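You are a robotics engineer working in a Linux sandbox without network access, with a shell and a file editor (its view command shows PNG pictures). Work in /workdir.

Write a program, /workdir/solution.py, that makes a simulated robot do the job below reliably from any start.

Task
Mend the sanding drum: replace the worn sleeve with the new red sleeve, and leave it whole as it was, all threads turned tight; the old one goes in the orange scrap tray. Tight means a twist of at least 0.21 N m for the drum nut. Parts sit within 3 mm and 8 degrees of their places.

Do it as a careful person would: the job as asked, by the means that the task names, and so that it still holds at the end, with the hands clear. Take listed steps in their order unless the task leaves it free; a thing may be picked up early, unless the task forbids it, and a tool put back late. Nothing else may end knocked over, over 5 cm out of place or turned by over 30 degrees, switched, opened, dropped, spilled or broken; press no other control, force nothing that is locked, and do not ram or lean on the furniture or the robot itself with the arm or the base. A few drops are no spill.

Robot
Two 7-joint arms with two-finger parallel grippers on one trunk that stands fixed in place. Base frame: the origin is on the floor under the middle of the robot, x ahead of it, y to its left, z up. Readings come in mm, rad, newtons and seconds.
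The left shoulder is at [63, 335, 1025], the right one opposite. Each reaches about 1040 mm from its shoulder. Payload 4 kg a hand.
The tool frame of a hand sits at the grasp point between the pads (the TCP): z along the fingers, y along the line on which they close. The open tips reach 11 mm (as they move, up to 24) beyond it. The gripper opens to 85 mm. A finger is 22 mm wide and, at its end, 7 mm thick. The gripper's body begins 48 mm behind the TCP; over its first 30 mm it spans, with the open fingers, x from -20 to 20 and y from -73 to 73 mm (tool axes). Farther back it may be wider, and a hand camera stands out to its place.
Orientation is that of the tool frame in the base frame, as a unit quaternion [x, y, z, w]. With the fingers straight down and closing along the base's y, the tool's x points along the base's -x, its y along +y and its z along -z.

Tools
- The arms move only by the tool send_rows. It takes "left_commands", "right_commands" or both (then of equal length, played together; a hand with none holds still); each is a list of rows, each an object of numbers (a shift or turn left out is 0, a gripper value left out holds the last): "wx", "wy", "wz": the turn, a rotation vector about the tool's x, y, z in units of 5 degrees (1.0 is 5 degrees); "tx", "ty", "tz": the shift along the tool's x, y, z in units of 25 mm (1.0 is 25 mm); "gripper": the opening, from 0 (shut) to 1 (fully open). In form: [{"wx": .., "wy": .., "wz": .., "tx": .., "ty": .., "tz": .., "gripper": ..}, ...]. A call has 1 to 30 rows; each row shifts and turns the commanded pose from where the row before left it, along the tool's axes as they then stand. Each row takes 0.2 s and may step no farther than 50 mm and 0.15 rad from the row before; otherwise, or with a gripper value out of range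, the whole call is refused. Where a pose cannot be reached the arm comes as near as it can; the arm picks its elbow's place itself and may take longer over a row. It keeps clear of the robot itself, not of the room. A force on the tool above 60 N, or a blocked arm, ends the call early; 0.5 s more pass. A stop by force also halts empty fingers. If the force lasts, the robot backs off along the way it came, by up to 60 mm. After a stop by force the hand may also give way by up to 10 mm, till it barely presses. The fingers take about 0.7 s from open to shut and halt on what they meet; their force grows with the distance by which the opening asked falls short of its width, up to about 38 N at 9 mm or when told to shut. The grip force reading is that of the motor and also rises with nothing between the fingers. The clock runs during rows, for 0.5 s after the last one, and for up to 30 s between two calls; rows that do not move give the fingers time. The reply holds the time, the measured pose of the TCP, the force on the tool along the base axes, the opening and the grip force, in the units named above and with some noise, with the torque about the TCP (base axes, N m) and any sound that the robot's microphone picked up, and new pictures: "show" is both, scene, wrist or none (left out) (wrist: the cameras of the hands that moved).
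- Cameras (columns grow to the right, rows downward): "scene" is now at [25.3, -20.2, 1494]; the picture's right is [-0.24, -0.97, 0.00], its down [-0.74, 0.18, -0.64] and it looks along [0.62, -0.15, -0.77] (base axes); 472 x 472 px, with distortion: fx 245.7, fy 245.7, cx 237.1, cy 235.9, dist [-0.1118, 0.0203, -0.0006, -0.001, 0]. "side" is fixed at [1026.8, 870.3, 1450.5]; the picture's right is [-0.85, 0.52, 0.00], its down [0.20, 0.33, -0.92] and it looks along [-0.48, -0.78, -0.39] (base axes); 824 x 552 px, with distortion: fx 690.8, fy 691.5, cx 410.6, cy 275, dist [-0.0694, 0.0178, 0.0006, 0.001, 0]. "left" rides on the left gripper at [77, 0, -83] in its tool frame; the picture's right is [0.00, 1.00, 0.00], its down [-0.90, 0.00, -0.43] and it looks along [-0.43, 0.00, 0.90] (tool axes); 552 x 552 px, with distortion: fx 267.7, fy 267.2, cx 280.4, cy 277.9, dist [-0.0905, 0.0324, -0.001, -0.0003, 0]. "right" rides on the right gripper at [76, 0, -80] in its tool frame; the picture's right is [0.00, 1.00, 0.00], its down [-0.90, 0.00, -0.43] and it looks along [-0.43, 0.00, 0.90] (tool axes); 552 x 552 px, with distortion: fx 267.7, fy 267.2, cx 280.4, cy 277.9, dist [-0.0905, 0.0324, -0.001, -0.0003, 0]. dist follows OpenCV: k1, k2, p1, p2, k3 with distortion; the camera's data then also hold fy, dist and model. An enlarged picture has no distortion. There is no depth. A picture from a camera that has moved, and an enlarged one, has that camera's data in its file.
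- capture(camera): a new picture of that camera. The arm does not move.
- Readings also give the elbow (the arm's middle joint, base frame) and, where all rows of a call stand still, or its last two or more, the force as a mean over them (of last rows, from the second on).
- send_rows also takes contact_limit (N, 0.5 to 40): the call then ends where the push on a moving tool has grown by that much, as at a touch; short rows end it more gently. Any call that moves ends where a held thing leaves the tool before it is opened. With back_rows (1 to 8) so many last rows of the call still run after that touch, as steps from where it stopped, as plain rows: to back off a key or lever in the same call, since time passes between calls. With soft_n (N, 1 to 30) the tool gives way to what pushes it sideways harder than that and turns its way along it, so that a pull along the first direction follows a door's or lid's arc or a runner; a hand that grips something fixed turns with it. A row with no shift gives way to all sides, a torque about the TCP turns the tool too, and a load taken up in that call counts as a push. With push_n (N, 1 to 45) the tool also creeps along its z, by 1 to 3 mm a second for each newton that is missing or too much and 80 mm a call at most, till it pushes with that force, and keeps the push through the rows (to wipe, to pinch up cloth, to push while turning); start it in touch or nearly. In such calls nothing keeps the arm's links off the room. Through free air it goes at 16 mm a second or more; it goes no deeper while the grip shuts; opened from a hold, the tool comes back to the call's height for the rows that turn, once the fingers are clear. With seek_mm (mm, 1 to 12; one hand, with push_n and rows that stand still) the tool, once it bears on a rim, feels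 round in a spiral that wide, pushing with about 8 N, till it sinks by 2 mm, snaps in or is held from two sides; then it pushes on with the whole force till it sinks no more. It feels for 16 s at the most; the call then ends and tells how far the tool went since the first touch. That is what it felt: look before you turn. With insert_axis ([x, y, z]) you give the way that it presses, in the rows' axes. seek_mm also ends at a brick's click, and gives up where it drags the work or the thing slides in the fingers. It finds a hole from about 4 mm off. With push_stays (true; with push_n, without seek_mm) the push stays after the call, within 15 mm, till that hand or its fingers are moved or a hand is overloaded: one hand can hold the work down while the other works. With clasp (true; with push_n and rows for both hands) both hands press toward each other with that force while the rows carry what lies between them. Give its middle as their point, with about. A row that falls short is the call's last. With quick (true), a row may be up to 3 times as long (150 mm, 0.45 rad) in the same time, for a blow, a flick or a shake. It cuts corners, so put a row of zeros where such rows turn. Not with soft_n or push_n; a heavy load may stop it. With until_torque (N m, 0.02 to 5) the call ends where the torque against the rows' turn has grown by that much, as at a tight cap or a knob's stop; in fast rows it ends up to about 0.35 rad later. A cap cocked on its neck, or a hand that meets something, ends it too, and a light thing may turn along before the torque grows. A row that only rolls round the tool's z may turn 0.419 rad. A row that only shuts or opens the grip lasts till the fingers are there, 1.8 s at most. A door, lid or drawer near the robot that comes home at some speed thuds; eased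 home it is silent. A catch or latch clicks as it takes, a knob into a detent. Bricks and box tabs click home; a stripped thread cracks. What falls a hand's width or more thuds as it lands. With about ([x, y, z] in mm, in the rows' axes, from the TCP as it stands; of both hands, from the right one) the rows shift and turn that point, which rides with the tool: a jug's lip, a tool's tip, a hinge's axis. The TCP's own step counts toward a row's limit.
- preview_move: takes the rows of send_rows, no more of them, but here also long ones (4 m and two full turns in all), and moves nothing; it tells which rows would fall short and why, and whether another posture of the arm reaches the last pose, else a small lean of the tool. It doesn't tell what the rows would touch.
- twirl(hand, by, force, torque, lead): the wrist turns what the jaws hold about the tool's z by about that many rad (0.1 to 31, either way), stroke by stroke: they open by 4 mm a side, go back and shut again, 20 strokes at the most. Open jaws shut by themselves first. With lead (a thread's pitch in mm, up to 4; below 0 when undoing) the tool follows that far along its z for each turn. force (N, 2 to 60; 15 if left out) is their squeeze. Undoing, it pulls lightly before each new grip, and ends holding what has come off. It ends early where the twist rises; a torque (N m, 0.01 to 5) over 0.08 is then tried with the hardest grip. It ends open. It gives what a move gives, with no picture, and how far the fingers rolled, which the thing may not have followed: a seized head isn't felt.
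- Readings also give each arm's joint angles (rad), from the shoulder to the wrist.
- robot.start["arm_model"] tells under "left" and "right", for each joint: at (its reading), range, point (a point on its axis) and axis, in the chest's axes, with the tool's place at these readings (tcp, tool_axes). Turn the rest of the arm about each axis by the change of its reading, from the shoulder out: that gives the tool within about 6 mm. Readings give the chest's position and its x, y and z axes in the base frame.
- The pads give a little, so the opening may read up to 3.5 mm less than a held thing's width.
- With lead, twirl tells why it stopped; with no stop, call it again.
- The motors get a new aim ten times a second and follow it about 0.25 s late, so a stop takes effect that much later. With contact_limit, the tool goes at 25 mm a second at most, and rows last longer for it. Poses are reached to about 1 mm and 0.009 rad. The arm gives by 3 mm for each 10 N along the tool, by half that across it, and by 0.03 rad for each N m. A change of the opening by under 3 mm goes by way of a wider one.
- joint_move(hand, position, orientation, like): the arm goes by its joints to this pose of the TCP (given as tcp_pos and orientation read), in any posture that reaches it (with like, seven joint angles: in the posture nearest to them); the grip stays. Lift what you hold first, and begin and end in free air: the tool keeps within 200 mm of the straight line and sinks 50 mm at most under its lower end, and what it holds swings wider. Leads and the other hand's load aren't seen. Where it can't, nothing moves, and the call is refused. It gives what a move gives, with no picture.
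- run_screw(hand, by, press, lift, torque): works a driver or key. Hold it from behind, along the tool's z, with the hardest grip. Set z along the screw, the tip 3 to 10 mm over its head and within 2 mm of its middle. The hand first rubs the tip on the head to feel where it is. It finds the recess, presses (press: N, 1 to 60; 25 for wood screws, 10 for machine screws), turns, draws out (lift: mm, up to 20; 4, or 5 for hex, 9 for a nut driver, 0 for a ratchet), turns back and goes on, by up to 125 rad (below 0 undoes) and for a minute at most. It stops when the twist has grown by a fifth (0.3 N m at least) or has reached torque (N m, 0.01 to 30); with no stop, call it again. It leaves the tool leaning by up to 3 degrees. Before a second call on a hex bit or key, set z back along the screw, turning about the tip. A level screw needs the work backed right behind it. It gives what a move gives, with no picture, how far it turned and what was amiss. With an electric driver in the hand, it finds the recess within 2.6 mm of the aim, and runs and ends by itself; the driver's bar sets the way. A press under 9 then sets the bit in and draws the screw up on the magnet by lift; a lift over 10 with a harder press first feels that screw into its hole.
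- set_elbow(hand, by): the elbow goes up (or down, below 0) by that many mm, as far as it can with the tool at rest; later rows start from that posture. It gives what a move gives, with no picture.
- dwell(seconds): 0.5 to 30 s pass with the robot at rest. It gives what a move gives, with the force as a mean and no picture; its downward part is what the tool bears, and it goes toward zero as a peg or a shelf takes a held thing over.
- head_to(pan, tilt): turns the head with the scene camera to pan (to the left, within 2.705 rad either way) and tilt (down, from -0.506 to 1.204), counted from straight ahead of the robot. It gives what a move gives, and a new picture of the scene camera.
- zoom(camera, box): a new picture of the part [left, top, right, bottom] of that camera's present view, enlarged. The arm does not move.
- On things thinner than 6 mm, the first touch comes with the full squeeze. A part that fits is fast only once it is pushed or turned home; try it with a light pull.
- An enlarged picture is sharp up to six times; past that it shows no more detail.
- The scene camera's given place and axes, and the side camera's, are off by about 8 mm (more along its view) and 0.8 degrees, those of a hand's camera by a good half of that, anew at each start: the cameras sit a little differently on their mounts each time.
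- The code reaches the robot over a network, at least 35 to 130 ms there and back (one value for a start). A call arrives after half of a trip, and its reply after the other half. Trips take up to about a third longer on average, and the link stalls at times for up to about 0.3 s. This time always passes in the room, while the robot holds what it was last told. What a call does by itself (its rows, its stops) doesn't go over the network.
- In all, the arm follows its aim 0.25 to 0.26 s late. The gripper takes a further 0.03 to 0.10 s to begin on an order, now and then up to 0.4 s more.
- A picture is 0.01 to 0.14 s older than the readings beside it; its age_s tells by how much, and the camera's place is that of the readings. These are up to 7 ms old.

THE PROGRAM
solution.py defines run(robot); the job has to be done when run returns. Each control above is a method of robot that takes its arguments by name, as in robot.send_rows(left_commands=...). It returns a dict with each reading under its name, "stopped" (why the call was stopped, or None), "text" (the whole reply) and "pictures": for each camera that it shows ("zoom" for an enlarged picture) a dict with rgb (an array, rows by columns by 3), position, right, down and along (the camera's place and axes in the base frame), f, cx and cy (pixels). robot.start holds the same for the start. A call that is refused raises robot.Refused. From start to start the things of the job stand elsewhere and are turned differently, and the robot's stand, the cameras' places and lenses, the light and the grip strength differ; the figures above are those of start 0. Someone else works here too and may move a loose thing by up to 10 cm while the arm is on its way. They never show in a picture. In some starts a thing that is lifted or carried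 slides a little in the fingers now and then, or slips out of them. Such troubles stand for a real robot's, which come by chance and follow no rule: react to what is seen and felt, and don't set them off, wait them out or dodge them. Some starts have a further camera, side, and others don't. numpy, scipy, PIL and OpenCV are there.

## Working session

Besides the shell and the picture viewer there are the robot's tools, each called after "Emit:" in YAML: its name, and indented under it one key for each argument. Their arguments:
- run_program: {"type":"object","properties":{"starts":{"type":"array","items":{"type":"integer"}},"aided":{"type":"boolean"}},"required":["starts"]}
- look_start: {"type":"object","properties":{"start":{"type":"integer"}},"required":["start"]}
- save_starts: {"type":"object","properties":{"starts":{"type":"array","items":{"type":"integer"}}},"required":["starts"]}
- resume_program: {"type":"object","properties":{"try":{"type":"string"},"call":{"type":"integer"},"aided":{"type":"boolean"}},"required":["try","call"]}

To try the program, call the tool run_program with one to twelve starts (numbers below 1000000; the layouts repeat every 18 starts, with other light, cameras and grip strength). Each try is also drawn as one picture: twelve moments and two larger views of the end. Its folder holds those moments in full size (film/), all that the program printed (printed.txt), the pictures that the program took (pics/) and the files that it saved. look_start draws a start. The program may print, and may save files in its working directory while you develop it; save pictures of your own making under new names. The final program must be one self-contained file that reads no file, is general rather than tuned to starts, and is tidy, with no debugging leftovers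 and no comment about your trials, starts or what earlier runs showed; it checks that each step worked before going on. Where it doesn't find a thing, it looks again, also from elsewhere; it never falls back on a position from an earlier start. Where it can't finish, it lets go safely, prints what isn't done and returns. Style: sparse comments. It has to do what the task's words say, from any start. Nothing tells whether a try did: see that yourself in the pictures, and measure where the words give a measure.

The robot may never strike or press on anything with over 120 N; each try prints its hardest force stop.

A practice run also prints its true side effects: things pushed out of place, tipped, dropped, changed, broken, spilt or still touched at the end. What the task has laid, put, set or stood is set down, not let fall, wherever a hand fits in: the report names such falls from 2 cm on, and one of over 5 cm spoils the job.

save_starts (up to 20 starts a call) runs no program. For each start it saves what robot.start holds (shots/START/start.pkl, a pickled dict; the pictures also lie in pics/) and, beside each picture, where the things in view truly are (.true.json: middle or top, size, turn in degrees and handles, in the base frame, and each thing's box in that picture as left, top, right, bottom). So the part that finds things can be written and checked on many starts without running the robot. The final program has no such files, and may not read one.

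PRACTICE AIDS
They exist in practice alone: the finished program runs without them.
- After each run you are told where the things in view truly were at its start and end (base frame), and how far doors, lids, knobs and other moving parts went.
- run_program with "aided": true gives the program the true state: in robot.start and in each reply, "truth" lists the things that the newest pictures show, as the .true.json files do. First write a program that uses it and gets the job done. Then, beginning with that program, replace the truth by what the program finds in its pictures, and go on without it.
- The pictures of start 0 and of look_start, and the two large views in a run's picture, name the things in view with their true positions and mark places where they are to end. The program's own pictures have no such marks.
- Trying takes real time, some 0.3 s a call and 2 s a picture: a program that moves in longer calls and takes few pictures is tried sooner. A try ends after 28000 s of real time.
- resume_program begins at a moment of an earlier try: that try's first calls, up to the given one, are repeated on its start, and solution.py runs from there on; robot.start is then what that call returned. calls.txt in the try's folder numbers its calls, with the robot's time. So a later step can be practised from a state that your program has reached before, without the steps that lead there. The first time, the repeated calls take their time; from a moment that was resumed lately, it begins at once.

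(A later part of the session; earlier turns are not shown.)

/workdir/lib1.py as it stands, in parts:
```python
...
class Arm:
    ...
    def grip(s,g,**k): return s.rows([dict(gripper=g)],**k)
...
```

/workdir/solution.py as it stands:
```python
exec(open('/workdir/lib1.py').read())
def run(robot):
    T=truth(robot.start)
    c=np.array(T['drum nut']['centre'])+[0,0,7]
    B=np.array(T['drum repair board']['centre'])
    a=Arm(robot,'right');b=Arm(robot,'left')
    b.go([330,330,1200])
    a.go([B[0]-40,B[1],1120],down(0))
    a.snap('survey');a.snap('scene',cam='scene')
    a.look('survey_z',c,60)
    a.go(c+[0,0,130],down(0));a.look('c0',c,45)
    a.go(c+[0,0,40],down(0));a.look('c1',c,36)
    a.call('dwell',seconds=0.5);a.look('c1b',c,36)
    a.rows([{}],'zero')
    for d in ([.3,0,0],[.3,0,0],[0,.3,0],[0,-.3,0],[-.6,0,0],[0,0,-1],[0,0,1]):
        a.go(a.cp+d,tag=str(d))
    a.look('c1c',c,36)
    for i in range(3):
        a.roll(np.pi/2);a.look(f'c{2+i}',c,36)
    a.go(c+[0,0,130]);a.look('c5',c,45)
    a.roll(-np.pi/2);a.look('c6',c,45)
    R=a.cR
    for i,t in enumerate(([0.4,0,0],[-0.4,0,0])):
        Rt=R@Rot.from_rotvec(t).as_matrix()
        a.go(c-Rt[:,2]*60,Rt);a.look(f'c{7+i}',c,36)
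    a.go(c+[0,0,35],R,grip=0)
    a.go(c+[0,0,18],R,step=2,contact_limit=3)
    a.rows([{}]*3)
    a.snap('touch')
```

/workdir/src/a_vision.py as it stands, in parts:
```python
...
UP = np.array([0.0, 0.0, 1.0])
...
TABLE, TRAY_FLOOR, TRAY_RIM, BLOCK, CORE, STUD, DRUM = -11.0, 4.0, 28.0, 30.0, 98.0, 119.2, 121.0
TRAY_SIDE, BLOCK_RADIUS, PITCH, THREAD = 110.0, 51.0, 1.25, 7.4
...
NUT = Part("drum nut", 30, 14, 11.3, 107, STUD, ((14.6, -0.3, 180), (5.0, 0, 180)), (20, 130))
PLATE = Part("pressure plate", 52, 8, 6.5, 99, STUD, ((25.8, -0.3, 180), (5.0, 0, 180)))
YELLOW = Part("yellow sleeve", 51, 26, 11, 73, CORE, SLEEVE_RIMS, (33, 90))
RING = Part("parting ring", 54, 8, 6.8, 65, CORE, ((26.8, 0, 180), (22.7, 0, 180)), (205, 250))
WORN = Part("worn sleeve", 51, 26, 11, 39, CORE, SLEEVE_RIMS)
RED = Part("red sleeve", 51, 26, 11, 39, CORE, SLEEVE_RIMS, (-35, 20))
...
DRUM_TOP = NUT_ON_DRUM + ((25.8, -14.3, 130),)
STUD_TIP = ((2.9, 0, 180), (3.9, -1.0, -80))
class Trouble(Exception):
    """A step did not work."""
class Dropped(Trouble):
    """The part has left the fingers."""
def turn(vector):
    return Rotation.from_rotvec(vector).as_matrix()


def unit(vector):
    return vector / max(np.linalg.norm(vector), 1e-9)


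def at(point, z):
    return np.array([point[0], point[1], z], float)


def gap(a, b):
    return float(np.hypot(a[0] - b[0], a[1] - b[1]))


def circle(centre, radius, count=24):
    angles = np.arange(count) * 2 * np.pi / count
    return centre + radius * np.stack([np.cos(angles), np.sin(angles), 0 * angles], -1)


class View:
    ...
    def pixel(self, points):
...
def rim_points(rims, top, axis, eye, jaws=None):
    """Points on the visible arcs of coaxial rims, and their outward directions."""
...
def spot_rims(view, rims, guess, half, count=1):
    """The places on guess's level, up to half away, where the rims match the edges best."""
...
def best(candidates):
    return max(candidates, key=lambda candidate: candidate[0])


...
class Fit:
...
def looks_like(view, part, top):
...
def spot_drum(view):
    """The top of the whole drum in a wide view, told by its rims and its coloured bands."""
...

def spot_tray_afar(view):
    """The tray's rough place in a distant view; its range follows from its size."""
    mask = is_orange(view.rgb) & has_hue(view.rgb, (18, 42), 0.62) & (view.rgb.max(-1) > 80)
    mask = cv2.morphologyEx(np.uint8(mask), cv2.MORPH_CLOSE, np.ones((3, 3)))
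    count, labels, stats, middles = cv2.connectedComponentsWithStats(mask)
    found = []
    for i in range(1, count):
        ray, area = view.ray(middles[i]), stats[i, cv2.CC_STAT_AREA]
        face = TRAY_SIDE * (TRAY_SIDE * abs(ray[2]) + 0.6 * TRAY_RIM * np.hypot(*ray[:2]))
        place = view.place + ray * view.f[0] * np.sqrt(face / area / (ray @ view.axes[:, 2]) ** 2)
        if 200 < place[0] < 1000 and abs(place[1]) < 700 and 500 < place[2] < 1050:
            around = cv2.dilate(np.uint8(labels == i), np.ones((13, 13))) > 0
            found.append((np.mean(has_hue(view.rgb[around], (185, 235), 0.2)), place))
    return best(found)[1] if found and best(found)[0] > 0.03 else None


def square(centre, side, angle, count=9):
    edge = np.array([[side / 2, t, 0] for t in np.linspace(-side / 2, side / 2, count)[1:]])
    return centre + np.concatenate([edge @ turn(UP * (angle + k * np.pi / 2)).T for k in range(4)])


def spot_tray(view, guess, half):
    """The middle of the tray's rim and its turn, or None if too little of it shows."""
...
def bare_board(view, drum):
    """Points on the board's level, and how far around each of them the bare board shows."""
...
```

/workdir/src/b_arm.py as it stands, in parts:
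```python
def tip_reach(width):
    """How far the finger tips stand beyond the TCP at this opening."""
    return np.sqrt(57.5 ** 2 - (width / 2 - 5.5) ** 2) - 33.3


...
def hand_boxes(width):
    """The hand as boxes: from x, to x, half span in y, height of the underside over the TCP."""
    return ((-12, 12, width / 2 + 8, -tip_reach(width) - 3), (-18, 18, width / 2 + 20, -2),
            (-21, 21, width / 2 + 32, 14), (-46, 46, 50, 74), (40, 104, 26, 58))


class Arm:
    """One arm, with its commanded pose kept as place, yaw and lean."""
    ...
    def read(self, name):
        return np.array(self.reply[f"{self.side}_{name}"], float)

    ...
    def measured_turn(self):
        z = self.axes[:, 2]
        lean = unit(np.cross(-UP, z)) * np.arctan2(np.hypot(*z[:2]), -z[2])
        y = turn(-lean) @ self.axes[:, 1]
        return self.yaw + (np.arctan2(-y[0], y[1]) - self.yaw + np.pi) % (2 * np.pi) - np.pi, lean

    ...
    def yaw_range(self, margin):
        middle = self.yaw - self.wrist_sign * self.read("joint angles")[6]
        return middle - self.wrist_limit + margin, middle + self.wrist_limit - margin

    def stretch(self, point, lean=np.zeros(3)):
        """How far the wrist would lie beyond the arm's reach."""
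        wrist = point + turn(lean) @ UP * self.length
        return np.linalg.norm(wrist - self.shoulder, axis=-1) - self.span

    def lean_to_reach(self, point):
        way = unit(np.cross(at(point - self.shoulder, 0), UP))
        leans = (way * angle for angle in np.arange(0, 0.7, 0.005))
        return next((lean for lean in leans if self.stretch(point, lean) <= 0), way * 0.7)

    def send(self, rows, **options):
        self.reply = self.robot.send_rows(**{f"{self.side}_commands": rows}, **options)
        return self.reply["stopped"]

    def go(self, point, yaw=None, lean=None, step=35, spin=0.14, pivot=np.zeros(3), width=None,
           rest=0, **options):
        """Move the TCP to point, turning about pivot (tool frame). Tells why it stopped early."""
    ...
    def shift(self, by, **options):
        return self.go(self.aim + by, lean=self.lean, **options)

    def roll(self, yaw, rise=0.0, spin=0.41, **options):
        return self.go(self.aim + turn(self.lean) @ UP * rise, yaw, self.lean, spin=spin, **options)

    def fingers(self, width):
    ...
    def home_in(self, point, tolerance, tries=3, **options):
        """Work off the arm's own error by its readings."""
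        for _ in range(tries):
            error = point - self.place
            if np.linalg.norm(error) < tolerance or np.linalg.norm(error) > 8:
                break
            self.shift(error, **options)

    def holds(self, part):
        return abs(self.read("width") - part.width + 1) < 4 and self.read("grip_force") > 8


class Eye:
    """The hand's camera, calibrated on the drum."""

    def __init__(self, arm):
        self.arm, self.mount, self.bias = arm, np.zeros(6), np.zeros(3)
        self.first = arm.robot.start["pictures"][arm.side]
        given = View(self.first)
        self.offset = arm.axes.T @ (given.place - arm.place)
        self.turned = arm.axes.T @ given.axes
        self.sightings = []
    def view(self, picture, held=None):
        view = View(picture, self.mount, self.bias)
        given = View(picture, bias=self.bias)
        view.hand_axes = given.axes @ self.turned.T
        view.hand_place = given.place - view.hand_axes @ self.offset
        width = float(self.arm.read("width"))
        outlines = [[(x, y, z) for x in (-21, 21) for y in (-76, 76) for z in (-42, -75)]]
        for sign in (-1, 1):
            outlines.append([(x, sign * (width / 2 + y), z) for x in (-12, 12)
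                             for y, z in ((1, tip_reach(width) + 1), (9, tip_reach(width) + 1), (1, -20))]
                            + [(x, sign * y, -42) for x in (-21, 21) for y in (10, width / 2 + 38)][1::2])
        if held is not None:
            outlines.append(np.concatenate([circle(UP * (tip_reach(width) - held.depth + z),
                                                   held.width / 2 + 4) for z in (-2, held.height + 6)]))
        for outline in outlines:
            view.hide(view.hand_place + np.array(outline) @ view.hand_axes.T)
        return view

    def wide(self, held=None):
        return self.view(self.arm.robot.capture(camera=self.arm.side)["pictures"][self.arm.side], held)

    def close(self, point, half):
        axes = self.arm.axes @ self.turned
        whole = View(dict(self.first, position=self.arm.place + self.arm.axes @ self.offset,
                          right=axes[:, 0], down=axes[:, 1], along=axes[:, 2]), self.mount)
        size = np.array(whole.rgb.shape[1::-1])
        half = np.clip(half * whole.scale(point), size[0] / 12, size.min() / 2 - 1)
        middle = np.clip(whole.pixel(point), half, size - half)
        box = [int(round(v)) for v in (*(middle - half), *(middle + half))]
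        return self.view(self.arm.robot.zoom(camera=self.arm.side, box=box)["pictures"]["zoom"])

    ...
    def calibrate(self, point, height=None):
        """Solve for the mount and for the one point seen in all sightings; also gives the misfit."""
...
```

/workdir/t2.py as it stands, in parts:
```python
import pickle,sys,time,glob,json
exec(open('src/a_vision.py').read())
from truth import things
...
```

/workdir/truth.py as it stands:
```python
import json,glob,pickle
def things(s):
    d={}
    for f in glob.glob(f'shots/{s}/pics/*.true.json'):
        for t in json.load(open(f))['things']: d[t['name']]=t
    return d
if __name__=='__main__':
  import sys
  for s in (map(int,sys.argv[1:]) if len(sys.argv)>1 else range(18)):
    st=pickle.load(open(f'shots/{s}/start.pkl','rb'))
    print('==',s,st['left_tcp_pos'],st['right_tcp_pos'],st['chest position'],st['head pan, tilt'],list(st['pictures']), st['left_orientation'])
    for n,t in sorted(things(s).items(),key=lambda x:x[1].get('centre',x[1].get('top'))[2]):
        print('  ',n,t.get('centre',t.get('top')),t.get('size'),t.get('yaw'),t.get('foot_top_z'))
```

View /workdir/v/a.png

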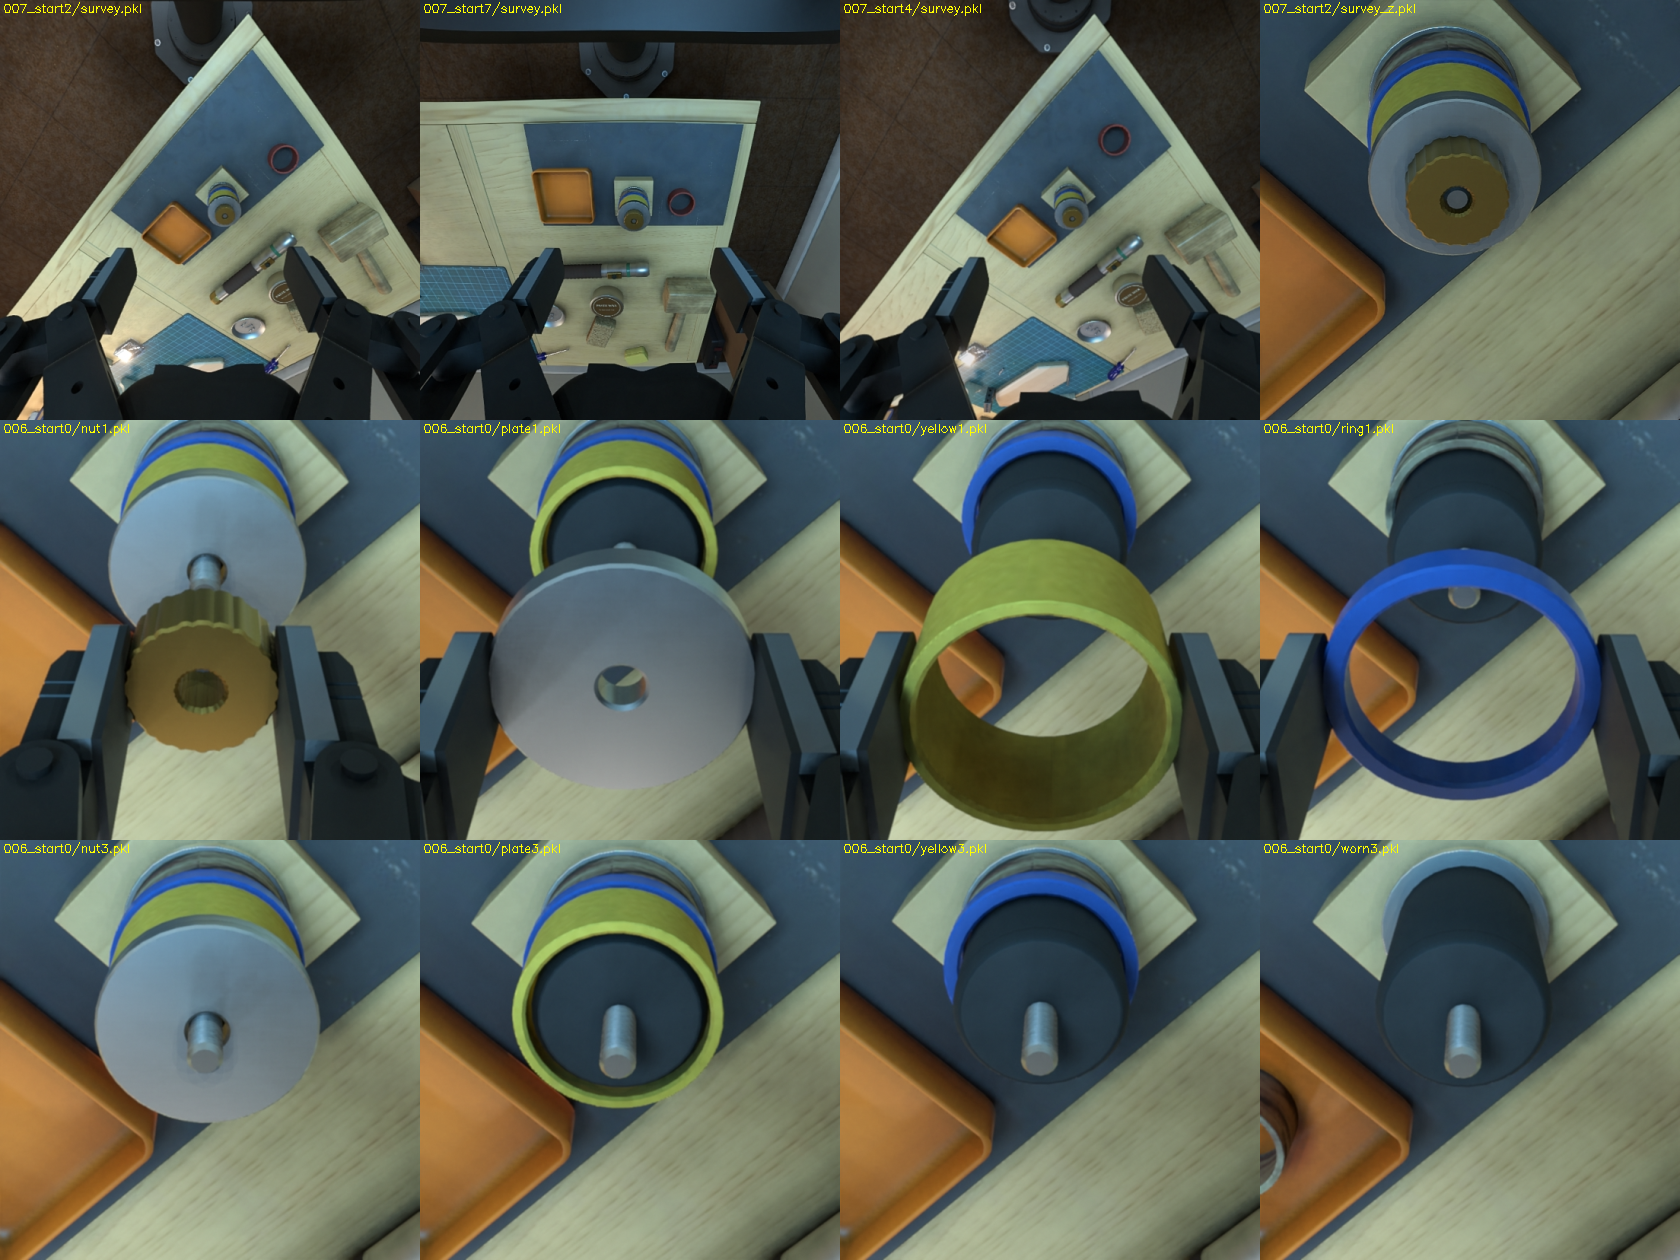

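```bash
cd /workdir && df -h . | tail -1; du -sh runs; ls runs/007_start2/pics | head -8; cat runs/007_start2/pics/$(ls runs/007_start2/pics | grep json | tail -1); echo; head -12 runs/007_start2/calls.txt | cut -c1-200; python - <<'E'
import pickle,numpy as np
a=pickle.load(open('runs/007_start2/survey.pkl','rb'));b=pickle.load(open('runs/007_start2/survey_z.pkl','rb'))
for p in (a['pic'],b['pic']): print({k:(v if k!='rgb' else v.shape) for k,v in p.items()})
print(a['truth'][0])
from truth import things
for s in range(18):
    T=things(s);d=np.array(T['drum nut']['centre']);r=np.array(T['new red sleeve']['centre']);t=np.array(T['scrap']['top'])
    print(s,d[:2],r[:2],t[:2],int(np.linalg.norm((d-r)[:2])),int(np.hypot(r[0]-63,r[1]+335)),int(np.hypot(d[0]-63,d[1]+335)),int(np.hypot(t[0]-63,t[1]+335)))
st=pickle.load(open('shots/0/start.pkl','rb'));print(st['arm_model']['right']); print([k for k in st])
E
grep -h -i -E "stop|contact|grown" runs/00[67]*/printed.txt | cut -c1-330 | head -5
```

```text
/dev/vda        252G  1.6G   80G   2% /
134M	runs
000_left.json
000_left.png
000_right.json
000_right.png
000_scene.json
000_scene.png
000_side.json
000_side.png
{"position": [589.7, 54.2, 1038.2], "right": [0.005, -0.999, -0.0437], "down": [-0.9031, -0.0233, 0.4287], "along": [-0.4293, 0.0372, -0.9024], "f": 267.7, "cx": 280.4, "cy": 277.9, "fy": 267.2, "dist": [-0.0905, 0.0324, -0.001, -0.0003, 0], "model": "radial", "age_s": 0.026}
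1 3.6 s send_rows
2 5.2 s send_rows
3 5.2 s capture
4 5.3 s capture
5 5.4 s zoom
6 6.6 s send_rows
7 6.6 s zoom
8 7.8 s send_rows
9 7.8 s zoom
10 8.9 s dwell
11 9.0 s zoom
12 9.8 s send_rows
{'position': array([ 373.8,   39.7, 1202.5]), 'right': array([-2.0e-04,  1.0e+00, -3.6e-03]), 'down': array([0.9032, 0.0017, 0.4292]), 'along': array([ 0.4292, -0.0031, -0.9032]), 'f': 267.7, 'cx': 280.4, 'cy': 277.9, 'fy': 267.2, 'dist': array([-0.0905,  0.0324, -0.001 , -0.0003,  0.    ]), 'model': 'radial', 'age_s': 0.048, 'rgb': (552, 552, 3)}
{'position': array([ 373.2,   39.5, 1203.6]), 'right': array([-0.001 ,  1.    , -0.0015]), 'down': array([0.9023, 0.0016, 0.431 ]), 'along': array([ 4.310e-01, -9.000e-04, -9.023e-01]), 'f': 1377.8, 'cx': 183.9, 'cy': 233.1, 'age_s': 0.041, 'rgb': (552, 552, 3)}
{'name': 'new red sleeve', 'centre': [448.0, 172.0, 823.0], 'size': [51.0, 51.0, 26.0], 'yaw': 109.0, 'tilt': 0, 'foot_top_z': [810.0, 836.0]}
0 [583. -11.] [426.  37.] [ 679. -106.] 164 519 612 657
1 [619. -46.] [530. -97.] [ 714. -141.] 102 524 626 679
2 [513.  60.] [448. 172.] [608. -35.] 129 636 598 622
3 [ 548. -117.] [ 449. -128.] [ 643. -212.] 99 438 531 592
4 [654. -11.] [554.  69.] [ 750. -106.] 128 635 673 724
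5 [513. -81.] [370.  19.] [ 608. -177.] 174 468 516 567
6 [548. -46.] [441. -25.] [ 643. -141.] 109 488 564 611
7 [455.  30.] [468. 125.] [ 455. -105.] 95 612 535 454
8 [477.  95.] [439.  21.] [573.   0.] 83 517 596 610
9 [583. -81.] [435.   1.] [ 679. -177.] 169 501 578 635
10 [583. -11.] [460.  75.] [ 679. -106.] 150 570 612 657
11 [405. -20.] [360. 128.] [ 405. -155.] 154 550 464 386
12 [513. -81.] [485.   4.] [ 608. -177.] 89 541 516 567
13 [405. -20.] [379. 140.] [ 405. -155.] 162 570 464 386
14 [455.  30.] [397. 116.] [ 455. -105.] 103 561 535 454
15 [513. -81.] [ 409. -101.] [ 608. -177.] 105 417 516 567
16 [513. -81.] [447. -13.] [ 608. -177.] 94 501 516 567
17 [583. -11.] [515.  93.] [ 679. -106.] 124 622 612 657
{'at': [-0.2878, 0.19565, -0.78103, 1.31336, 0.13823, 1.68704, 2.67419], 'range': [[-3.05433, 3.05433], [-2.19911, 2.19911], [-3.05433, 3.05433], [0.03491, 2.53073], [-3.05433, 3.05433], [-2.04204, 2.04204], [-3.05433, 3.05433]], 'point': [[60.0, -330.0, -128.4], [58.5, -335.2, 0.0], [95.9, -352.9, 206.4], [132.2, -358.9, 413.6], [314.0, -260.0, 438.7], [407.9, -212.5, 451.0], [407.9, -212.3, 283.6]], 'axis': [[0.0, 0.0, 1.0], [0.2838, 0.9589, 0.0], [-0.1864, 0.0552, -0.9809], [-0.4606, 0.877, 0.1369], [-0.8867, -0.4476, -0.1162], [-0.4506, 0.8927, 0.0], [-0.0003, -0.0002, 1.0]], 'slides': [False, False, False, False, False, False, False], 'tcp': [407.9, -212.2, 141.5], 'tool_axes': [[-1.0, 0.0, -0.0003], [0.0, 1.0, 0.0002], [0.0003, 0.0002, -1.0]]}
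['stopped', 'text', 'time_s', 'left_tcp_pos', 'left_orientation', 'left_ft_force', 'left_moment', 'left_width', 'left_grip_force', 'left_joint angles', 'left_elbow', 'right_tcp_pos', 'right_orientation', 'right_ft_force', 'right_moment', 'right_width', 'right_grip_force', 'right_joint angles', 'right_elbow', 'chest position', 'chest axes', 'head pan, tilt', 'pictures', 'arm_model']
dwell t 240.1 [582.4, -11.1, 954.6] [ 0.46 -0.23 28.6 ] F [0.0, -0.5, -0.2] M [-0.01, 0.01, -0.03] w 42.9 0.0 q7 2.601 stop None
send_rows t 241.5 [584.6, -10.3, 949.8] [-0.11  0.    0.11] F [-0.1, -0.5, 0.9] M [-0.01, 0.0, 0.01] w 42.9 0.1 q7 2.133 stop None
send_rows t 242.7 [584.8, -10.5, 950.0] [-0.11  0.    0.11] F [-0.3, -1.6, -0.1] M [-0.01, -0.01, 0.02] w 30.0 37.7 q7 2.135 stop None
send_rows t 244.6 [582.5, -10.3, 975.6] [-0.11  0.    0.11] F [0.4, 0.4, -0.5] M [0.03, 0.01, 0.01] w 30.0 38.3 q7 2.149 stop None
send_rows t 245.4 [582.9, -10.4, 984.6] [-0.11  0.11  0.11] F [-0.6, 0.7, -1.2] M [-0.01, -0.02, -0.03] w 30.0 37.9 q7 2.162 stop None
```

```bash
cd /workdir && python - <<'E'
import re
s=open('src/a_vision.py').read()
a=s.index('def spot_tray_afar');b=s.index('def square(')
s=s[:a]+s[b:]
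open('src/a_vision.py','w').write(s)

s=open('src/b_arm.py').read()
a=s.index('        outlines = [[(x, y, z)');b=s.index('        if held is not None:')
s=s[:a]+'''        tips = tip_reach(width) + 1
        outlines = [[(x, y, z) for x in (-21, 21) for y in (-76, 76) for z in (-42, -75)]]
        for sign in (-1, 1):
            finger = ((12, -1, tips), (12, 9, tips), (19, 24, tips - 30), (12, -1, -42), (21, 38, -42))
            outlines.append([(side * x, sign * (width / 2 + y), z)
                             for x, y, z in finger for side in (-1, 1)])
'''+s[b:]
s=s.replace('''    def close(self, point, half):''','''    def close(self, point, half, held=None):''')
s=s.replace('''box=box)["pictures"]["zoom"])''','''box=box)["pictures"]["zoom"], held)''')
open('src/b_arm.py','w').write(s)
E
cat > src/c_job.py <<'E'


CRUISE = DRUM + 50  # of the TCP, so that the hand and its load pass over the drum
CLEAR = BLOCK + 8  # of the finger tips or a part's foot, over everything but the drum
TOOL_UP = -UP


class Job:
    def __init__(self, robot):
        self.robot, self.arm = robot, Arm(robot, "right")
        self.eye = Eye(self.arm)
        self.stack, self.loose, self.yaws = [WORN, RING, YELLOW, PLATE, NUT], {}, {}
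        self.drum = self.tray = self.held = None
        self.grip = self.grip_bias = None

    # Moving

    def level(self, height):
        return self.drum[2] + height

    def check_grip(self):
        if self.held and not self.arm.holds(self.held):
            part, self.held = self.held, None
            self.loose[part] = at(self.arm.place, self.level(part.height))
            raise Dropped(f"the {part.name} left the fingers")

    def move(self, point, yaw=None, **options):
        stopped = self.arm.go(point, yaw, **options)
        self.check_grip()
        if stopped:
            raise Trouble(f"a move ended early: {stopped}")

    def feel(self, point, step, limit=3):
        """Move toward point and tell whether something was met."""
        stopped = self.arm.go(point, lean=self.arm.lean, step=step, contact_limit=limit)
        self.check_grip()
        return stopped is not None

    def rise(self):
        if self.arm.aim[2] < self.level(CRUISE) - 1:
            self.move(at(self.arm.aim, self.level(CRUISE)))

    def travel(self, point, yaw=None, height=CRUISE, **options):
        self.rise()
        self.move(at(point, self.level(height)), yaw, rest=1, **options)

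    def yaws_near(self, yaw, point):
        """The yaws that the wrist allows over point, the nearest to yaw first."""
        swing = np.diff([np.arctan2(*(p - self.arm.shoulder)[1::-1]) for p in (self.arm.aim, point)])[0]
        low, high = self.arm.yaw_range(0.3)
        yaws = yaw + np.radians(np.arange(-360, 361, 15))
        yaws = yaws[(yaws > low + max(swing, 0)) & (yaws < high + min(swing, 0))]
        return yaws[np.argsort(np.abs(yaws - yaw), kind="stable")]

    def obstacles(self, but):
        """What stands on the board, as upright cylinders: x, y, radius, top."""
        x, y, _ = self.drum
        top = max([CORE] + [part.seat + part.height for part in self.stack])
        found = [(x, y, BLOCK_RADIUS, self.level(BLOCK)), (x, y, 28, self.level(top)),
                 (x, y, 5, self.level(DRUM))]
        found += [(*top[:2], part.width / 2, top[2]) for part, top in self.loose.items() if part is not but]
        if self.tray is not None:
            found += [(*p[:2], 3, p[2]) for p in square(self.tray[0], TRAY_SIDE - 4, self.tray[1])]
        return np.array(found)

    def room(self, part, tops, yaw):
        """The least gap between the open hand and what stands around, for the part at each of tops."""
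        things = self.obstacles(part)
        height = tops[0][2] - part.depth + tip_reach(part.width)
        x, y = np.moveaxis((things[:, :2] - np.array(tops)[:, None, :2]) @ hand_axes(yaw)[:2, :2], -1, 0)
        least = np.full(len(tops), 99.0)
        for x0, x1, half, underside in hand_boxes(part.width + 14):
            apart = np.hypot(np.maximum(np.maximum(x0 - x, x - x1), 0), np.maximum(np.abs(y) - half, 0))
            least = np.minimum(least, (apart - things[:, 2])[:, things[:, 3] > height + underside - 3]
                               .min(1, initial=99))
        return least

    def clear_yaw(self, part, top):
        liked = self.yaws.get(part, self.arm.yaw)
        return best((min(self.room(part, [top], yaw)[0], 14) - abs(yaw - liked), yaw)
                    for yaw in self.yaws_near(liked, top))[1]

    # Looking

    def sight(self, rims, guess, half):
        view = self.eye.close(guess, half + 1.25 * max(rim[0] for rim in rims), self.held)
        return view, fit_rims(view, rims, spot_rims(view, rims, guess, half)[0][1])

    def range_drum(self, guess, half, spread):
        """The drum's top in a close view, its range taken from its size."""
        view = self.eye.close(guess, half + 34)
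        tops = (view.place + (guess - view.place) * k for k in np.arange(1 - spread, 1 + spread, 0.025))
        top = best(spot_rims(view, DRUM_TOP, top, half)[0] for top in tops)[1]
        return view, fit_rims(view, DRUM_TOP, top, free=3)

    def find_drum(self):
        height = self.arm.aim[2]
        for place in ((500, -50), (500, -330), (420, 120), (330, -50), (650, -200)):
            self.move(at(place, height), rest=1)
            top = spot_drum(self.eye.wide())
            if top is not None:
                _, fit = self.range_drum(top, 20, 0.22)
                if fit.match > 0.5:
                    return fit.top
        raise Trouble("the drum was not found")

    def measure_drum(self, top):
        """Calibrate the camera by views of the drum from all sides, and feel its height."""
        arm, eye = self.arm, self.eye
        self.move(top + UP * 110)
        poses = [(0, 90), (38, 40), (0, 30)]
        for yaw in np.linspace(min(arm.yaw, arm.yaw_range(0.4)[1]), arm.yaw_range(0.6)[0], 3):
            arm.roll(yaw)
            for aside, height in poses:
                self.move(top + UP * height - hand_axes(yaw)[:, 0] * aside, rest=1)
                view, fit = self.range_drum(top, 16, 0.1)
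                if fit.match > 0.45:
                    top = fit.top
                    eye.note(view, top)
            poses.reverse()
        if len(eye.sightings) < 6:
            raise Trouble("the drum was not seen well enough")
        top, _ = eye.calibrate(top)
        self.move(top + UP * (tip_reach(0) + 14), width=0, rest=3)
        if not self.feel(top + UP * (tip_reach(0) - 6), 1):
            raise Trouble("the drum is not where it was seen")
        top, misfit = eye.calibrate(top, arm.place[2] - tip_reach(0) + 0.4)
        note("calibrated", top, misfit, eye.mount, eye.bias)
        self.drum = top - UP * DRUM
        self.move(top + UP * (tip_reach(0) + 8))
        arm.fingers(NUT.width + 16)

    def arbor_rims(self):
        if NUT in self.stack:
            return tuple((r, z + DRUM - STUD, arc) for r, z, arc in DRUM_TOP)
        if not self.stack:
            return STUD_TIP + ((27, RED.seat - STUD, 90),)
        part = self.stack[-1]
        top = part.seat + part.height
        return STUD_TIP + tuple((r, top - STUD, 180 if top > CORE else 90) for r, _, _ in part.rims[:2])

    def find_arbor(self, yaw, aside):
        """Stand beside the arbor, aside mm behind it in the tool's x, and measure its axis."""
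        rims = self.arbor_rims()
        for attempt in range(5):
            tip = self.drum + UP * STUD
            self.travel(tip - hand_axes(yaw)[:, 0] * aside, yaw)
            view, fit = self.sight(rims, tip, 10)
            if NUT not in self.stack and fit.match > 0.35:
                fit = fit_rims(view, STUD_TIP, spot_rims(view, STUD_TIP, fit.top, 2.5)[0][1],
                               windows=(0.8, 0.5, 0.4))
            note("arbor", fit.top, fit.match)
            if fit.match > 0.5:
                self.drum = fit.top - UP * STUD
                return
            self.travel(tip, self.yaws_near(yaw - attempt % 3, tip)[0], CRUISE + 60)
            score, tip = spot_rims(self.eye.wide(self.held), rims, tip, 130)[0]
            if score > 0.35:
                self.drum = tip - UP * STUD
        raise Trouble("the arbor was not found")

    def outlooks(self, point):
        """Wide views of the place around point, one after another from new stands."""
        for swing, back in ((0, 30), (-2.1, 0), (-4.2, 0), (0, -110), (-3.1, -110), (-1.6, -110), (1.6, -110)):
            yaw = self.yaws_near(swing, point)[0]
            self.rise()
            stand = at(point - hand_axes(yaw)[:, 0] * back, self.level(CRUISE + 70))
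            self.arm.go(stand, yaw, rest=1)
            self.check_grip()
            yield self.eye.wide(self.held)

    def sight_part(self, part, guess, half=12):
        """The part's top, if it lies near guess."""
        view, fit = self.sight(part.rims, guess, half)
        size = fit_rims(view, part.rims, fit.top, free=3, windows=(1.0, 0.6))
        ok = fit.match > 0.5 and abs(size.top[2] - guess[2]) < 5 and looks_like(view, part, fit.top)
        note("sight", part.name, fit.top, fit.match, size.top[2] - guess[2], ok)
        return fit.top if ok else None

    def search(self, part, around):
        for view in self.outlooks(around):
            found = []
            for floor in (0, TABLE, TRAY_FLOOR):
                middle = at(around, self.level(floor + part.height))
                found += [(score, top) for score, top in spot_rims(view, part.rims, middle, 250, 8)
                          if score > 0.4 and looks_like(view, part, top) and gap(top, self.drum) > 40
                          and all(gap(top, place) > 15 for other, place in self.loose.items()
                                  if other is not part)]
            for _, top in sorted(found, key=lambda candidate: -candidate[0])[:4]:
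                top = self.sight_part(part, top)
                if top is not None:
                    self.loose[part] = top
                    return
        raise Trouble(f"the {part.name} was not found")

    def find_tray(self):
        around = at(self.drum if self.tray is None else self.tray[0], self.level(TRAY_RIM))
        for view in self.outlooks(around):
            tray = spot_tray(view, around, 200)
            note("tray", tray)
            if tray is not None:
                self.tray = tray
                return
        raise Trouble("the scrap tray was not found")

    def held_pose(self):
        """The held part's top and axis in the tool's frame, from a close view."""
        part, arm = self.held, self.arm
        view = self.eye.close(arm.place + arm.axes @ self.grip.top, part.width / 2 + 14)
        view.hidden[:] = 0
        place, axes = view.hand_place, view.hand_axes
        fits = [fit_rims(view, part.rims, place + axes @ (self.grip.top + UP * slide),
                         axes @ self.grip.axis, 5, axes[:, 1]) for slide in (0, 3, 6)]
        fit = best((fit.match, fit) for fit in fits)[1]
        return Fit(axes.T @ (fit.top - place), axes.T @ fit.axis, fit.match)

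    def regauge(self):
        """Follow a part that has slid in the fingers."""
        seen = self.held_pose()
        top, axis = seen.top + self.grip_bias[0], unit(seen.axis + self.grip_bias[1])
        note("in hand", top - self.grip.top, np.degrees(axis - self.grip.axis), seen.match)
        if seen.match > 0.4 and np.linalg.norm(top - self.grip.top) + 25 * np.linalg.norm(axis - self.grip.axis) > 1.5:
            self.grip = Fit(top, axis, seen.match)

    # Handling

    def grip_place(self, part, top):
        return top + turn(self.arm.lean) @ UP * (tip_reach(part.width) - part.depth)

    def close_on(self, part, top):
        """Go down around the part with open fingers and shut them."""
        arm = self.arm
        goal = self.grip_place(part, top)
        above = goal + UP * (part.depth + 4)
        arm.shift((above - arm.place) * [1, 1, 0] + UP * (above[2] - arm.aim[2]))
        if self.feel(arm.aim + goal - arm.place, 4, 5):
            raise Trouble(f"the fingers met something beside the {part.name}")
        arm.home_in(goal, 0.7, 2, contact_limit=5)
        arm.fingers(0)
        note("grip", part.name, arm.place - goal, arm.read("width"), arm.read("ft_force"))
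        if not arm.holds(part):
            arm.fingers(part.width + 14)
            raise Trouble(f"the {part.name} was not gripped")

    def take_hold(self, part, top):
        arm = self.arm
        self.held = part
        self.loose.pop(part, None)
        if part in self.stack:
            self.stack.remove(part)
        self.grip = Fit(arm.axes.T @ (top - arm.place) * [1, 0, 1], arm.axes.T @ UP, 1.0)
        self.grip_bias = np.zeros((2, 3))

    def pick(self, part):
        arm = self.arm
        for _ in range(5):
            top = self.loose[part]
            yaw = self.clear_yaw(part, top)
            self.travel(top, yaw, width=part.width + 14)
            top = self.sight_part(part, top)
            if top is not None:
                self.move(at(top, max(self.level(CLEAR), top[2] + 12) + tip_reach(part.width)), rest=1)
                top = self.sight_part(part, top, 5)
            if top is None:
                self.search(part, self.loose[part])
                continue
            self.loose[part] = top
            self.close_on(part, top)
            self.take_hold(part, top)
            seen = self.held_pose()
            note("reference", seen.top, self.grip.top, np.degrees(seen.axis), seen.match)
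            self.grip_bias = self.grip.top - seen.top, self.grip.axis - seen.axis
            self.move(arm.aim + UP * 12, step=6)
            return
        raise Trouble(f"the {part.name} could not be picked up")

    def pull_off(self, part):
        """Draw the topmost part off the arbor."""
        self.find_arbor(self.work_yaw, 0)
        top = self.drum + UP * (part.seat + part.height)
        self.move(top + UP * (tip_reach(part.width) + 12), width=part.width + 14, rest=2)
        self.close_on(part, top)
        self.take_hold(part, top)
        self.lift_off()

    def lift_off(self):
        clear = self.arm.aim[2] + self.held.entry + 3 - self.held.seat
        if self.feel(at(self.arm.aim, clear), 4, 6):
            raise Trouble(f"the {self.held.name} sticks on the arbor")

    def let_go(self):
        part, self.held = self.held, None
        self.arm.fingers(part.width + 14)

    def set_down(self, spot, yaw):
        """Stand the held part on spot; tells whether the place was free."""
        part, arm = self.held, self.arm
        self.travel(spot, yaw)
        self.regauge()
        top = spot + UP * part.height
        lean = arm.lean_to_reach(top + UP * 10)
        tilt = np.cross(hand_axes(yaw) @ self.grip.axis, UP)
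        if np.linalg.norm(tilt) > 0.04 and arm.stretch(top + UP * 10, tilt) < 0:
            lean = tilt
        goal = top - hand_axes(yaw, lean) @ self.grip.top
        self.move(goal + UP * CLEAR, lean=lean)
        if self.feel(goal + UP * 6, 5, 4) or not self.feel(goal - UP * 5, 1):
            return False
        note("set down", part.name, arm.place - goal)
        self.let_go()
        self.loose[part], self.yaws[part] = top, yaw
        self.move(arm.aim + UP * (CLEAR + 6), lean=lean, rest=1)
        return True

    def free_spot(self, view, part):
        """The best bare place on the board for the part, with the hand's yaw there."""
        grid, bare = bare_board(view, self.drum)
        usable = bare > part.width / 2 + 8
        usable &= self.arm.stretch(grid + UP * 50) < -10
        cells = 4 * np.argwhere(usable[::4, ::4])
        if not len(cells):
            return None
        spots = grid[tuple(cells.T)]
        merit = np.minimum(bare[tuple(cells.T)], part.width / 2 + 25)
        merit -= 0.03 * np.linalg.norm(spots - self.drum, axis=1)
        if RED in self.loose:
            merit -= 0.5 * np.maximum(105 - np.linalg.norm((spots - self.loose[RED])[:, :2], axis=1), 0)
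        found = []
        for yaw in self.yaws_near(self.work_yaw, self.drum)[:13]:
            jaw = np.round(hand_axes(yaw)[:2, 1] * (part.width / 2 + 12) / 2).astype(int)
            beside = np.min([bare[tuple(np.clip(cells + k * jaw, 0, len(bare) - 1).T)] for k in (-1, 1)], 0)
            room = np.minimum(self.room(part, spots + UP * part.height, yaw), beside - 10)
            score = np.where(room > 4, merit + np.minimum(room, 14) - 3 * abs(yaw - self.work_yaw), -np.inf)
            found.append((score.max(), spots[score.argmax()], yaw))
        score, spot, yaw = best(found)
        note("spot", part.name, score, spot, yaw)
        return (spot, yaw) if np.isfinite(score) else None

    def park(self):
        part = self.held
        for view in self.outlooks(self.drum):
            free = self.free_spot(view, part)
            if free is not None and self.set_down(*free):
                seen = self.sight_part(part, self.loose[part])
                if seen is not None:
                    self.loose[part] = seen
                return
        raise Trouble(f"no place was found for the {part.name}")

    def scrap(self):
        for _ in range(3):
            self.find_tray()
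            spot = at(self.tray[0], self.level(TRAY_FLOOR))
            if self.set_down(spot, self.clear_yaw(WORN, spot + UP * WORN.height)):
                self.sight_part(WORN, self.loose[WORN])
                return
        raise Trouble("the worn sleeve could not be stood in the tray")

    def slide_on(self):
        """Lower the held part onto the arbor till it sits; the fingers stay shut."""
        part, arm = self.held, self.arm
        rest = part.seat + (THREAD if part is NUT else 0)
        for attempt in range(5):
            self.find_arbor(self.work_yaw, 38)
            self.regauge()
            lean = np.zeros(3)
            hold = hand_axes(arm.yaw) @ self.grip.top - UP * part.height
            self.move(at(self.drum - hold, arm.aim[2]), lean=lean)
            for height in (STUD + 4, part.entry + 3)[part.entry == STUD:]:
                arm.home_in(self.drum + UP * height - hold, 0.3, 1) if arm.aim[2] < self.level(height + 5) - hold[2] else None
                self.move(arm.aim + self.drum + UP * height - hold - arm.place, lean=lean, step=10, rest=1)
            goal = self.drum + UP * rest - hold
            note("over", arm.place - goal)
            for limit in (3, 5):
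                if arm.place[2] > goal[2] + 8:
                    self.feel(arm.aim + (goal - arm.place) * [1, 1, 0] * (limit == 3) - UP * 6, 1.2, limit)
                    if arm.place[2] < self.level(part.entry - 2) - hold[2]:
                        self.feel(at(arm.aim, goal[2] + 4), 4, limit + 1)
                if arm.place[2] < goal[2] + 8:
                    self.feel(at(arm.aim, goal[2] - 3), 1, limit)
                note("seated", part.name, arm.place - goal, arm.read("ft_force"))
                if arm.place[2] < goal[2] + 1.5:
                    return
        raise Trouble(f"the {part.name} does not go onto the arbor")

    def put_on(self):
        part = self.held
        self.slide_on()
        self.let_go()
        self.stack.append(part)

    # The nut

    def twist(self):
        self.arm.send([{}] * 3)
        return float(self.arm.read("moment")[2])

    def pull(self):
        """How much harder the hand is held back when it rises a little."""
        self.arm.send([{}] * 3)
        before = self.arm.read("ft_force")[2]
        self.arm.shift(UP * 1.8, rest=4)
        note("pull", before, self.arm.read("ft_force")[2], self.arm.read("moment"))
        return -self.arm.read("ft_force")[2]

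    def unscrew(self):
        arm = self.arm
        top = self.drum + UP * DRUM
        low, high = arm.yaw_range(0.2)
        arm.roll(low)
        self.close_on(NUT, top)
        for i in range(8):
            stopped = arm.roll(arm.yaw + 0.05, spin=0.025, until_torque=0.45)
            note("break", arm.yaw, stopped, self.twist())
        start = low
        for _ in range(12):
            lead = PITCH * (high - start) / (2 * np.pi)
            stopped = arm.roll(high, lead + 0.4, until_torque=0.4)
            note("stroke", stopped, arm.place - self.grip_place(NUT, top), arm.read("ft_force"), arm.read("moment"))
            top = top + UP * lead
            if self.pull() < 1.8:
                self.take_hold(NUT, top)
                self.grip.top[2] = NUT.depth - tip_reach(NUT.width)
                return self.lift_off()
            arm.shift(-UP * 2.2)
            arm.fingers(NUT.width + 9)
            arm.roll(low)
            arm.home_in(self.grip_place(NUT, top), 0.6, 2)
            arm.fingers(0)
            note("regrip", arm.place - self.grip_place(NUT, top), arm.read("ft_force"))
        raise Trouble("the nut does not come off")

    def screw_on(self):
        arm = self.arm
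        low, high = arm.yaw_range(0.2)
        top = self.drum + UP * (DRUM + THREAD)
        pivot = self.grip.top * [1, 1, 0]
        arm.shift(-UP * 0.5)
        arm.roll(high, pivot=pivot, until_torque=0.2)
        for stroke in range(12):
            left = (top[2] - self.level(DRUM)) / PITCH * 2 * np.pi
            fast = np.clip(left - 2.5, 0, high - low)
            stopped = None
            for angle, spin in ((fast, 0.41), (high - low - fast, 0.06)):
                if angle > 0.01 and not stopped:
                    yaw = arm.yaw
                    stopped = arm.roll(yaw - angle, -PITCH * angle / (2 * np.pi), spin, pivot=pivot, until_torque=0.12)
                    top = top - UP * PITCH * (yaw - arm.yaw) / (2 * np.pi)
                    note("in", stroke, stopped, arm.yaw, top[2] - self.level(DRUM), arm.read("ft_force"), arm.read("moment"))
            if stopped:
                for i in range(40):
                    twist = self.twist()
                    note("twist", arm.yaw, arm.measured_turn()[0], twist, arm.read("ft_force"))
                    if abs(twist) > 0.33 or arm.yaw < low - 0.1:
                        break
                    arm.roll(arm.yaw - 0.02)
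                if abs(twist) > 0.33:
                    self.let_go()
                    self.stack.append(NUT)
                    return
            if stroke < 2:
                self.pull()
                arm.shift(-UP * 1.8)
            arm.fingers(NUT.width + 9)
            arm.roll(high)
            pivot = np.zeros(3)
            arm.home_in(self.grip_place(NUT, at(top, max(top[2], self.level(DRUM)))), 0.6, 2)
            arm.fingers(0)
        raise Trouble("the nut does not get tight")

    # The job

    def clear_other_hand(self):
        other = Arm(self.robot, "left")
        out = other.aim - other.shoulder
        swing = max(0.35 - np.arctan2(out[1], out[0]), 0)
        other.go(other.shoulder + turn(UP * swing) @ out, other.yaw + swing)
        self.arm.reply = other.reply

    def mend(self):
        self.clear_other_hand()
        self.work_yaw = 0.0
        top = self.find_drum()
        self.drum = top - UP * DRUM
        self.measure_drum(top)
        self.unscrew()
        self.work_yaw = self.yaws_near(0.0, self.drum)[0]
        self.find_tray()
        self.search(RED, self.drum)
        self.park()
        for part in (PLATE, YELLOW, RING):
            self.pull_off(part)
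            self.park()
        self.pull_off(WORN)
        self.scrap()
        for part in (RED, RING, YELLOW, PLATE):
            self.pick(part)
            self.put_on()
        self.pick(NUT)
        self.slide_on()
        self.screw_on()
        self.rise()
        self.find_arbor(self.work_yaw, 38)


def run(robot):
    try:
        Job(robot).mend()
    except Trouble as trouble:
        print("Not done:", trouble)
E
cat > src/z_dev.py <<'E'


import pickle, time, os, traceback
np.set_printoptions(precision=2, suppress=True, linewidth=250)
_LOG = open("log.txt", "w")
_STATE = dict(t=0, n=0, truth={}, reply=None, pic=0)


def _fmt(v):
    if isinstance(v, (float, np.floating)):
        return f"{v:.3f}"
    if isinstance(v, tuple):
        return "(" + ", ".join(map(_fmt, v)) + ")"
    return str(v)


def note(*a):
    print(f"[{_STATE['n']} {_STATE['t']:.0f}s] >>", *map(_fmt, a), file=_LOG, flush=True)


class _Spy:
    def __init__(self, robot):
        self._r, self.start, self.Refused = robot, robot.start, robot.Refused
        _STATE["reply"] = robot.start

    def __getattr__(self, name):
        def call(**k):
            r = getattr(self._r, name)(**k)
            S = _STATE
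            S["n"] += 1
            line = ""
            if "right_tcp_pos" in r:
                S["t"], S["reply"] = r["time_s"], r
                rows = k.get("right_commands", [])
                opts = {a: b for a, b in k.items() if not a.endswith("commands")}
                sounds = [l for l in r["text"].split("\n") if "sound" in l.lower() or "heard" in l.lower()]
                line = f"{len(rows)}r {opts or ''} {r['right_tcp_pos']} F{r['right_ft_force']} M{r['right_moment']} w{r['right_width']} g{r['right_grip_force']} q7 {r['right_joint angles'][6]} {r['stopped'] or ''} {sounds or ''}"
            for cam, p in (r.get("pictures") or {}).items():
                S["pic"] += 1
                q = dict(p, rgb=None, png=cv2.imencode(".png", p["rgb"])[1])
                pickle.dump(dict(pic=q, reply={a: b for a, b in S["reply"].items() if a not in ("pictures", "arm_model")},
                                 truth=r.get("truth")), open(f"p{S['n']:04d}.pkl", "wb"))
                p["n"] = S["n"]
                for t in r.get("truth") or []:
                    v = (t.get("centre", t.get("top")), t.get("tilt"), t.get("yaw"))
                    if S["truth"].get(t["name"]) != v:
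                        S["truth"][t["name"]] = v
                        line += f" |{t['name']} {v[0]} t{v[1]} y{v[2]}"
            print(f"[{S['n']} {S['t']:.0f}s] {name} {line}", file=_LOG, flush=True)
            return r
        return call


_fit_rims = fit_rims


def fit_rims(view, rims, top, axis=UP, free=2, jaws=None, **k):
    fit = _fit_rims(view, rims, top, axis, free, jaws, **k)
    n = view.picture.get("n", 0)
    view.fits = getattr(view, "fits", []) + [(rims, fit, jaws)]
    img = np.ascontiguousarray(view.rgb[..., ::-1])
    img[(view.hidden > 0) & (np.indices(view.hidden.shape).sum(0) % 9 == 0)] = (255, 0, 255)
    for i, (r, f, j) in enumerate(view.fits):
        if i in (0, len(view.fits) - 1):
            for p in view.pixel(rim_points(r, f.top, f.axis, view.place, j)[0]):
                cv2.circle(img, tuple(np.clip(p * 16, -1e6, 1e6).astype(int).tolist()), 16, (0, 0, 255) if i else (0, 255, 0), -1, cv2.LINE_AA, 4)
        cv2.putText(img, f"{n} {f.top} m{f.match:.2f}", (4, 40 + 20 * i), 0, 0.6, (0, 255, 255), 1)
    cv2.imwrite(f"f{n:04d}.jpg", img)
    pickle.dump(dict(place=view.place, axes=view.axes, hidden=np.packbits(view.hidden > 0), hand_place=view.hand_place,
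                     hand_axes=view.hand_axes, fits=[(r, f.top, f.axis, f.match, j) for r, f, j in view.fits]), open(f"f{n:04d}.pkl", "wb"))
    return fit


_run = run


def run(robot):
    try:
        _run(_Spy(robot))
    except Exception:
        traceback.print_exc(file=_LOG)
        print(traceback.format_exc()[-600:])
    print("calls", _STATE["n"], "time", _STATE["t"])
    _LOG.flush()
E
cat > build.py <<'E'
import sys,re
s=''.join(open(f'src/{n}.py').read() for n in ('a_vision','b_arm','c_job'))
if 'final' in sys.argv:
    s=''.join(l for l in s.splitlines(True) if not re.match(r'\s*note\(',l))
else:
    s+=open('src/z_dev.py').read()
    for a in sys.argv[1:]: s+=open(a).read()
open('solution.py','w').write(s)
compile(s,'solution.py','exec')
print(len(s.splitlines()),'lines')
E
python build.py; python -m pyflakes solution.py 2>&1 | head
```

```text
1124 lines
python3.13: No module named pyflakes
```

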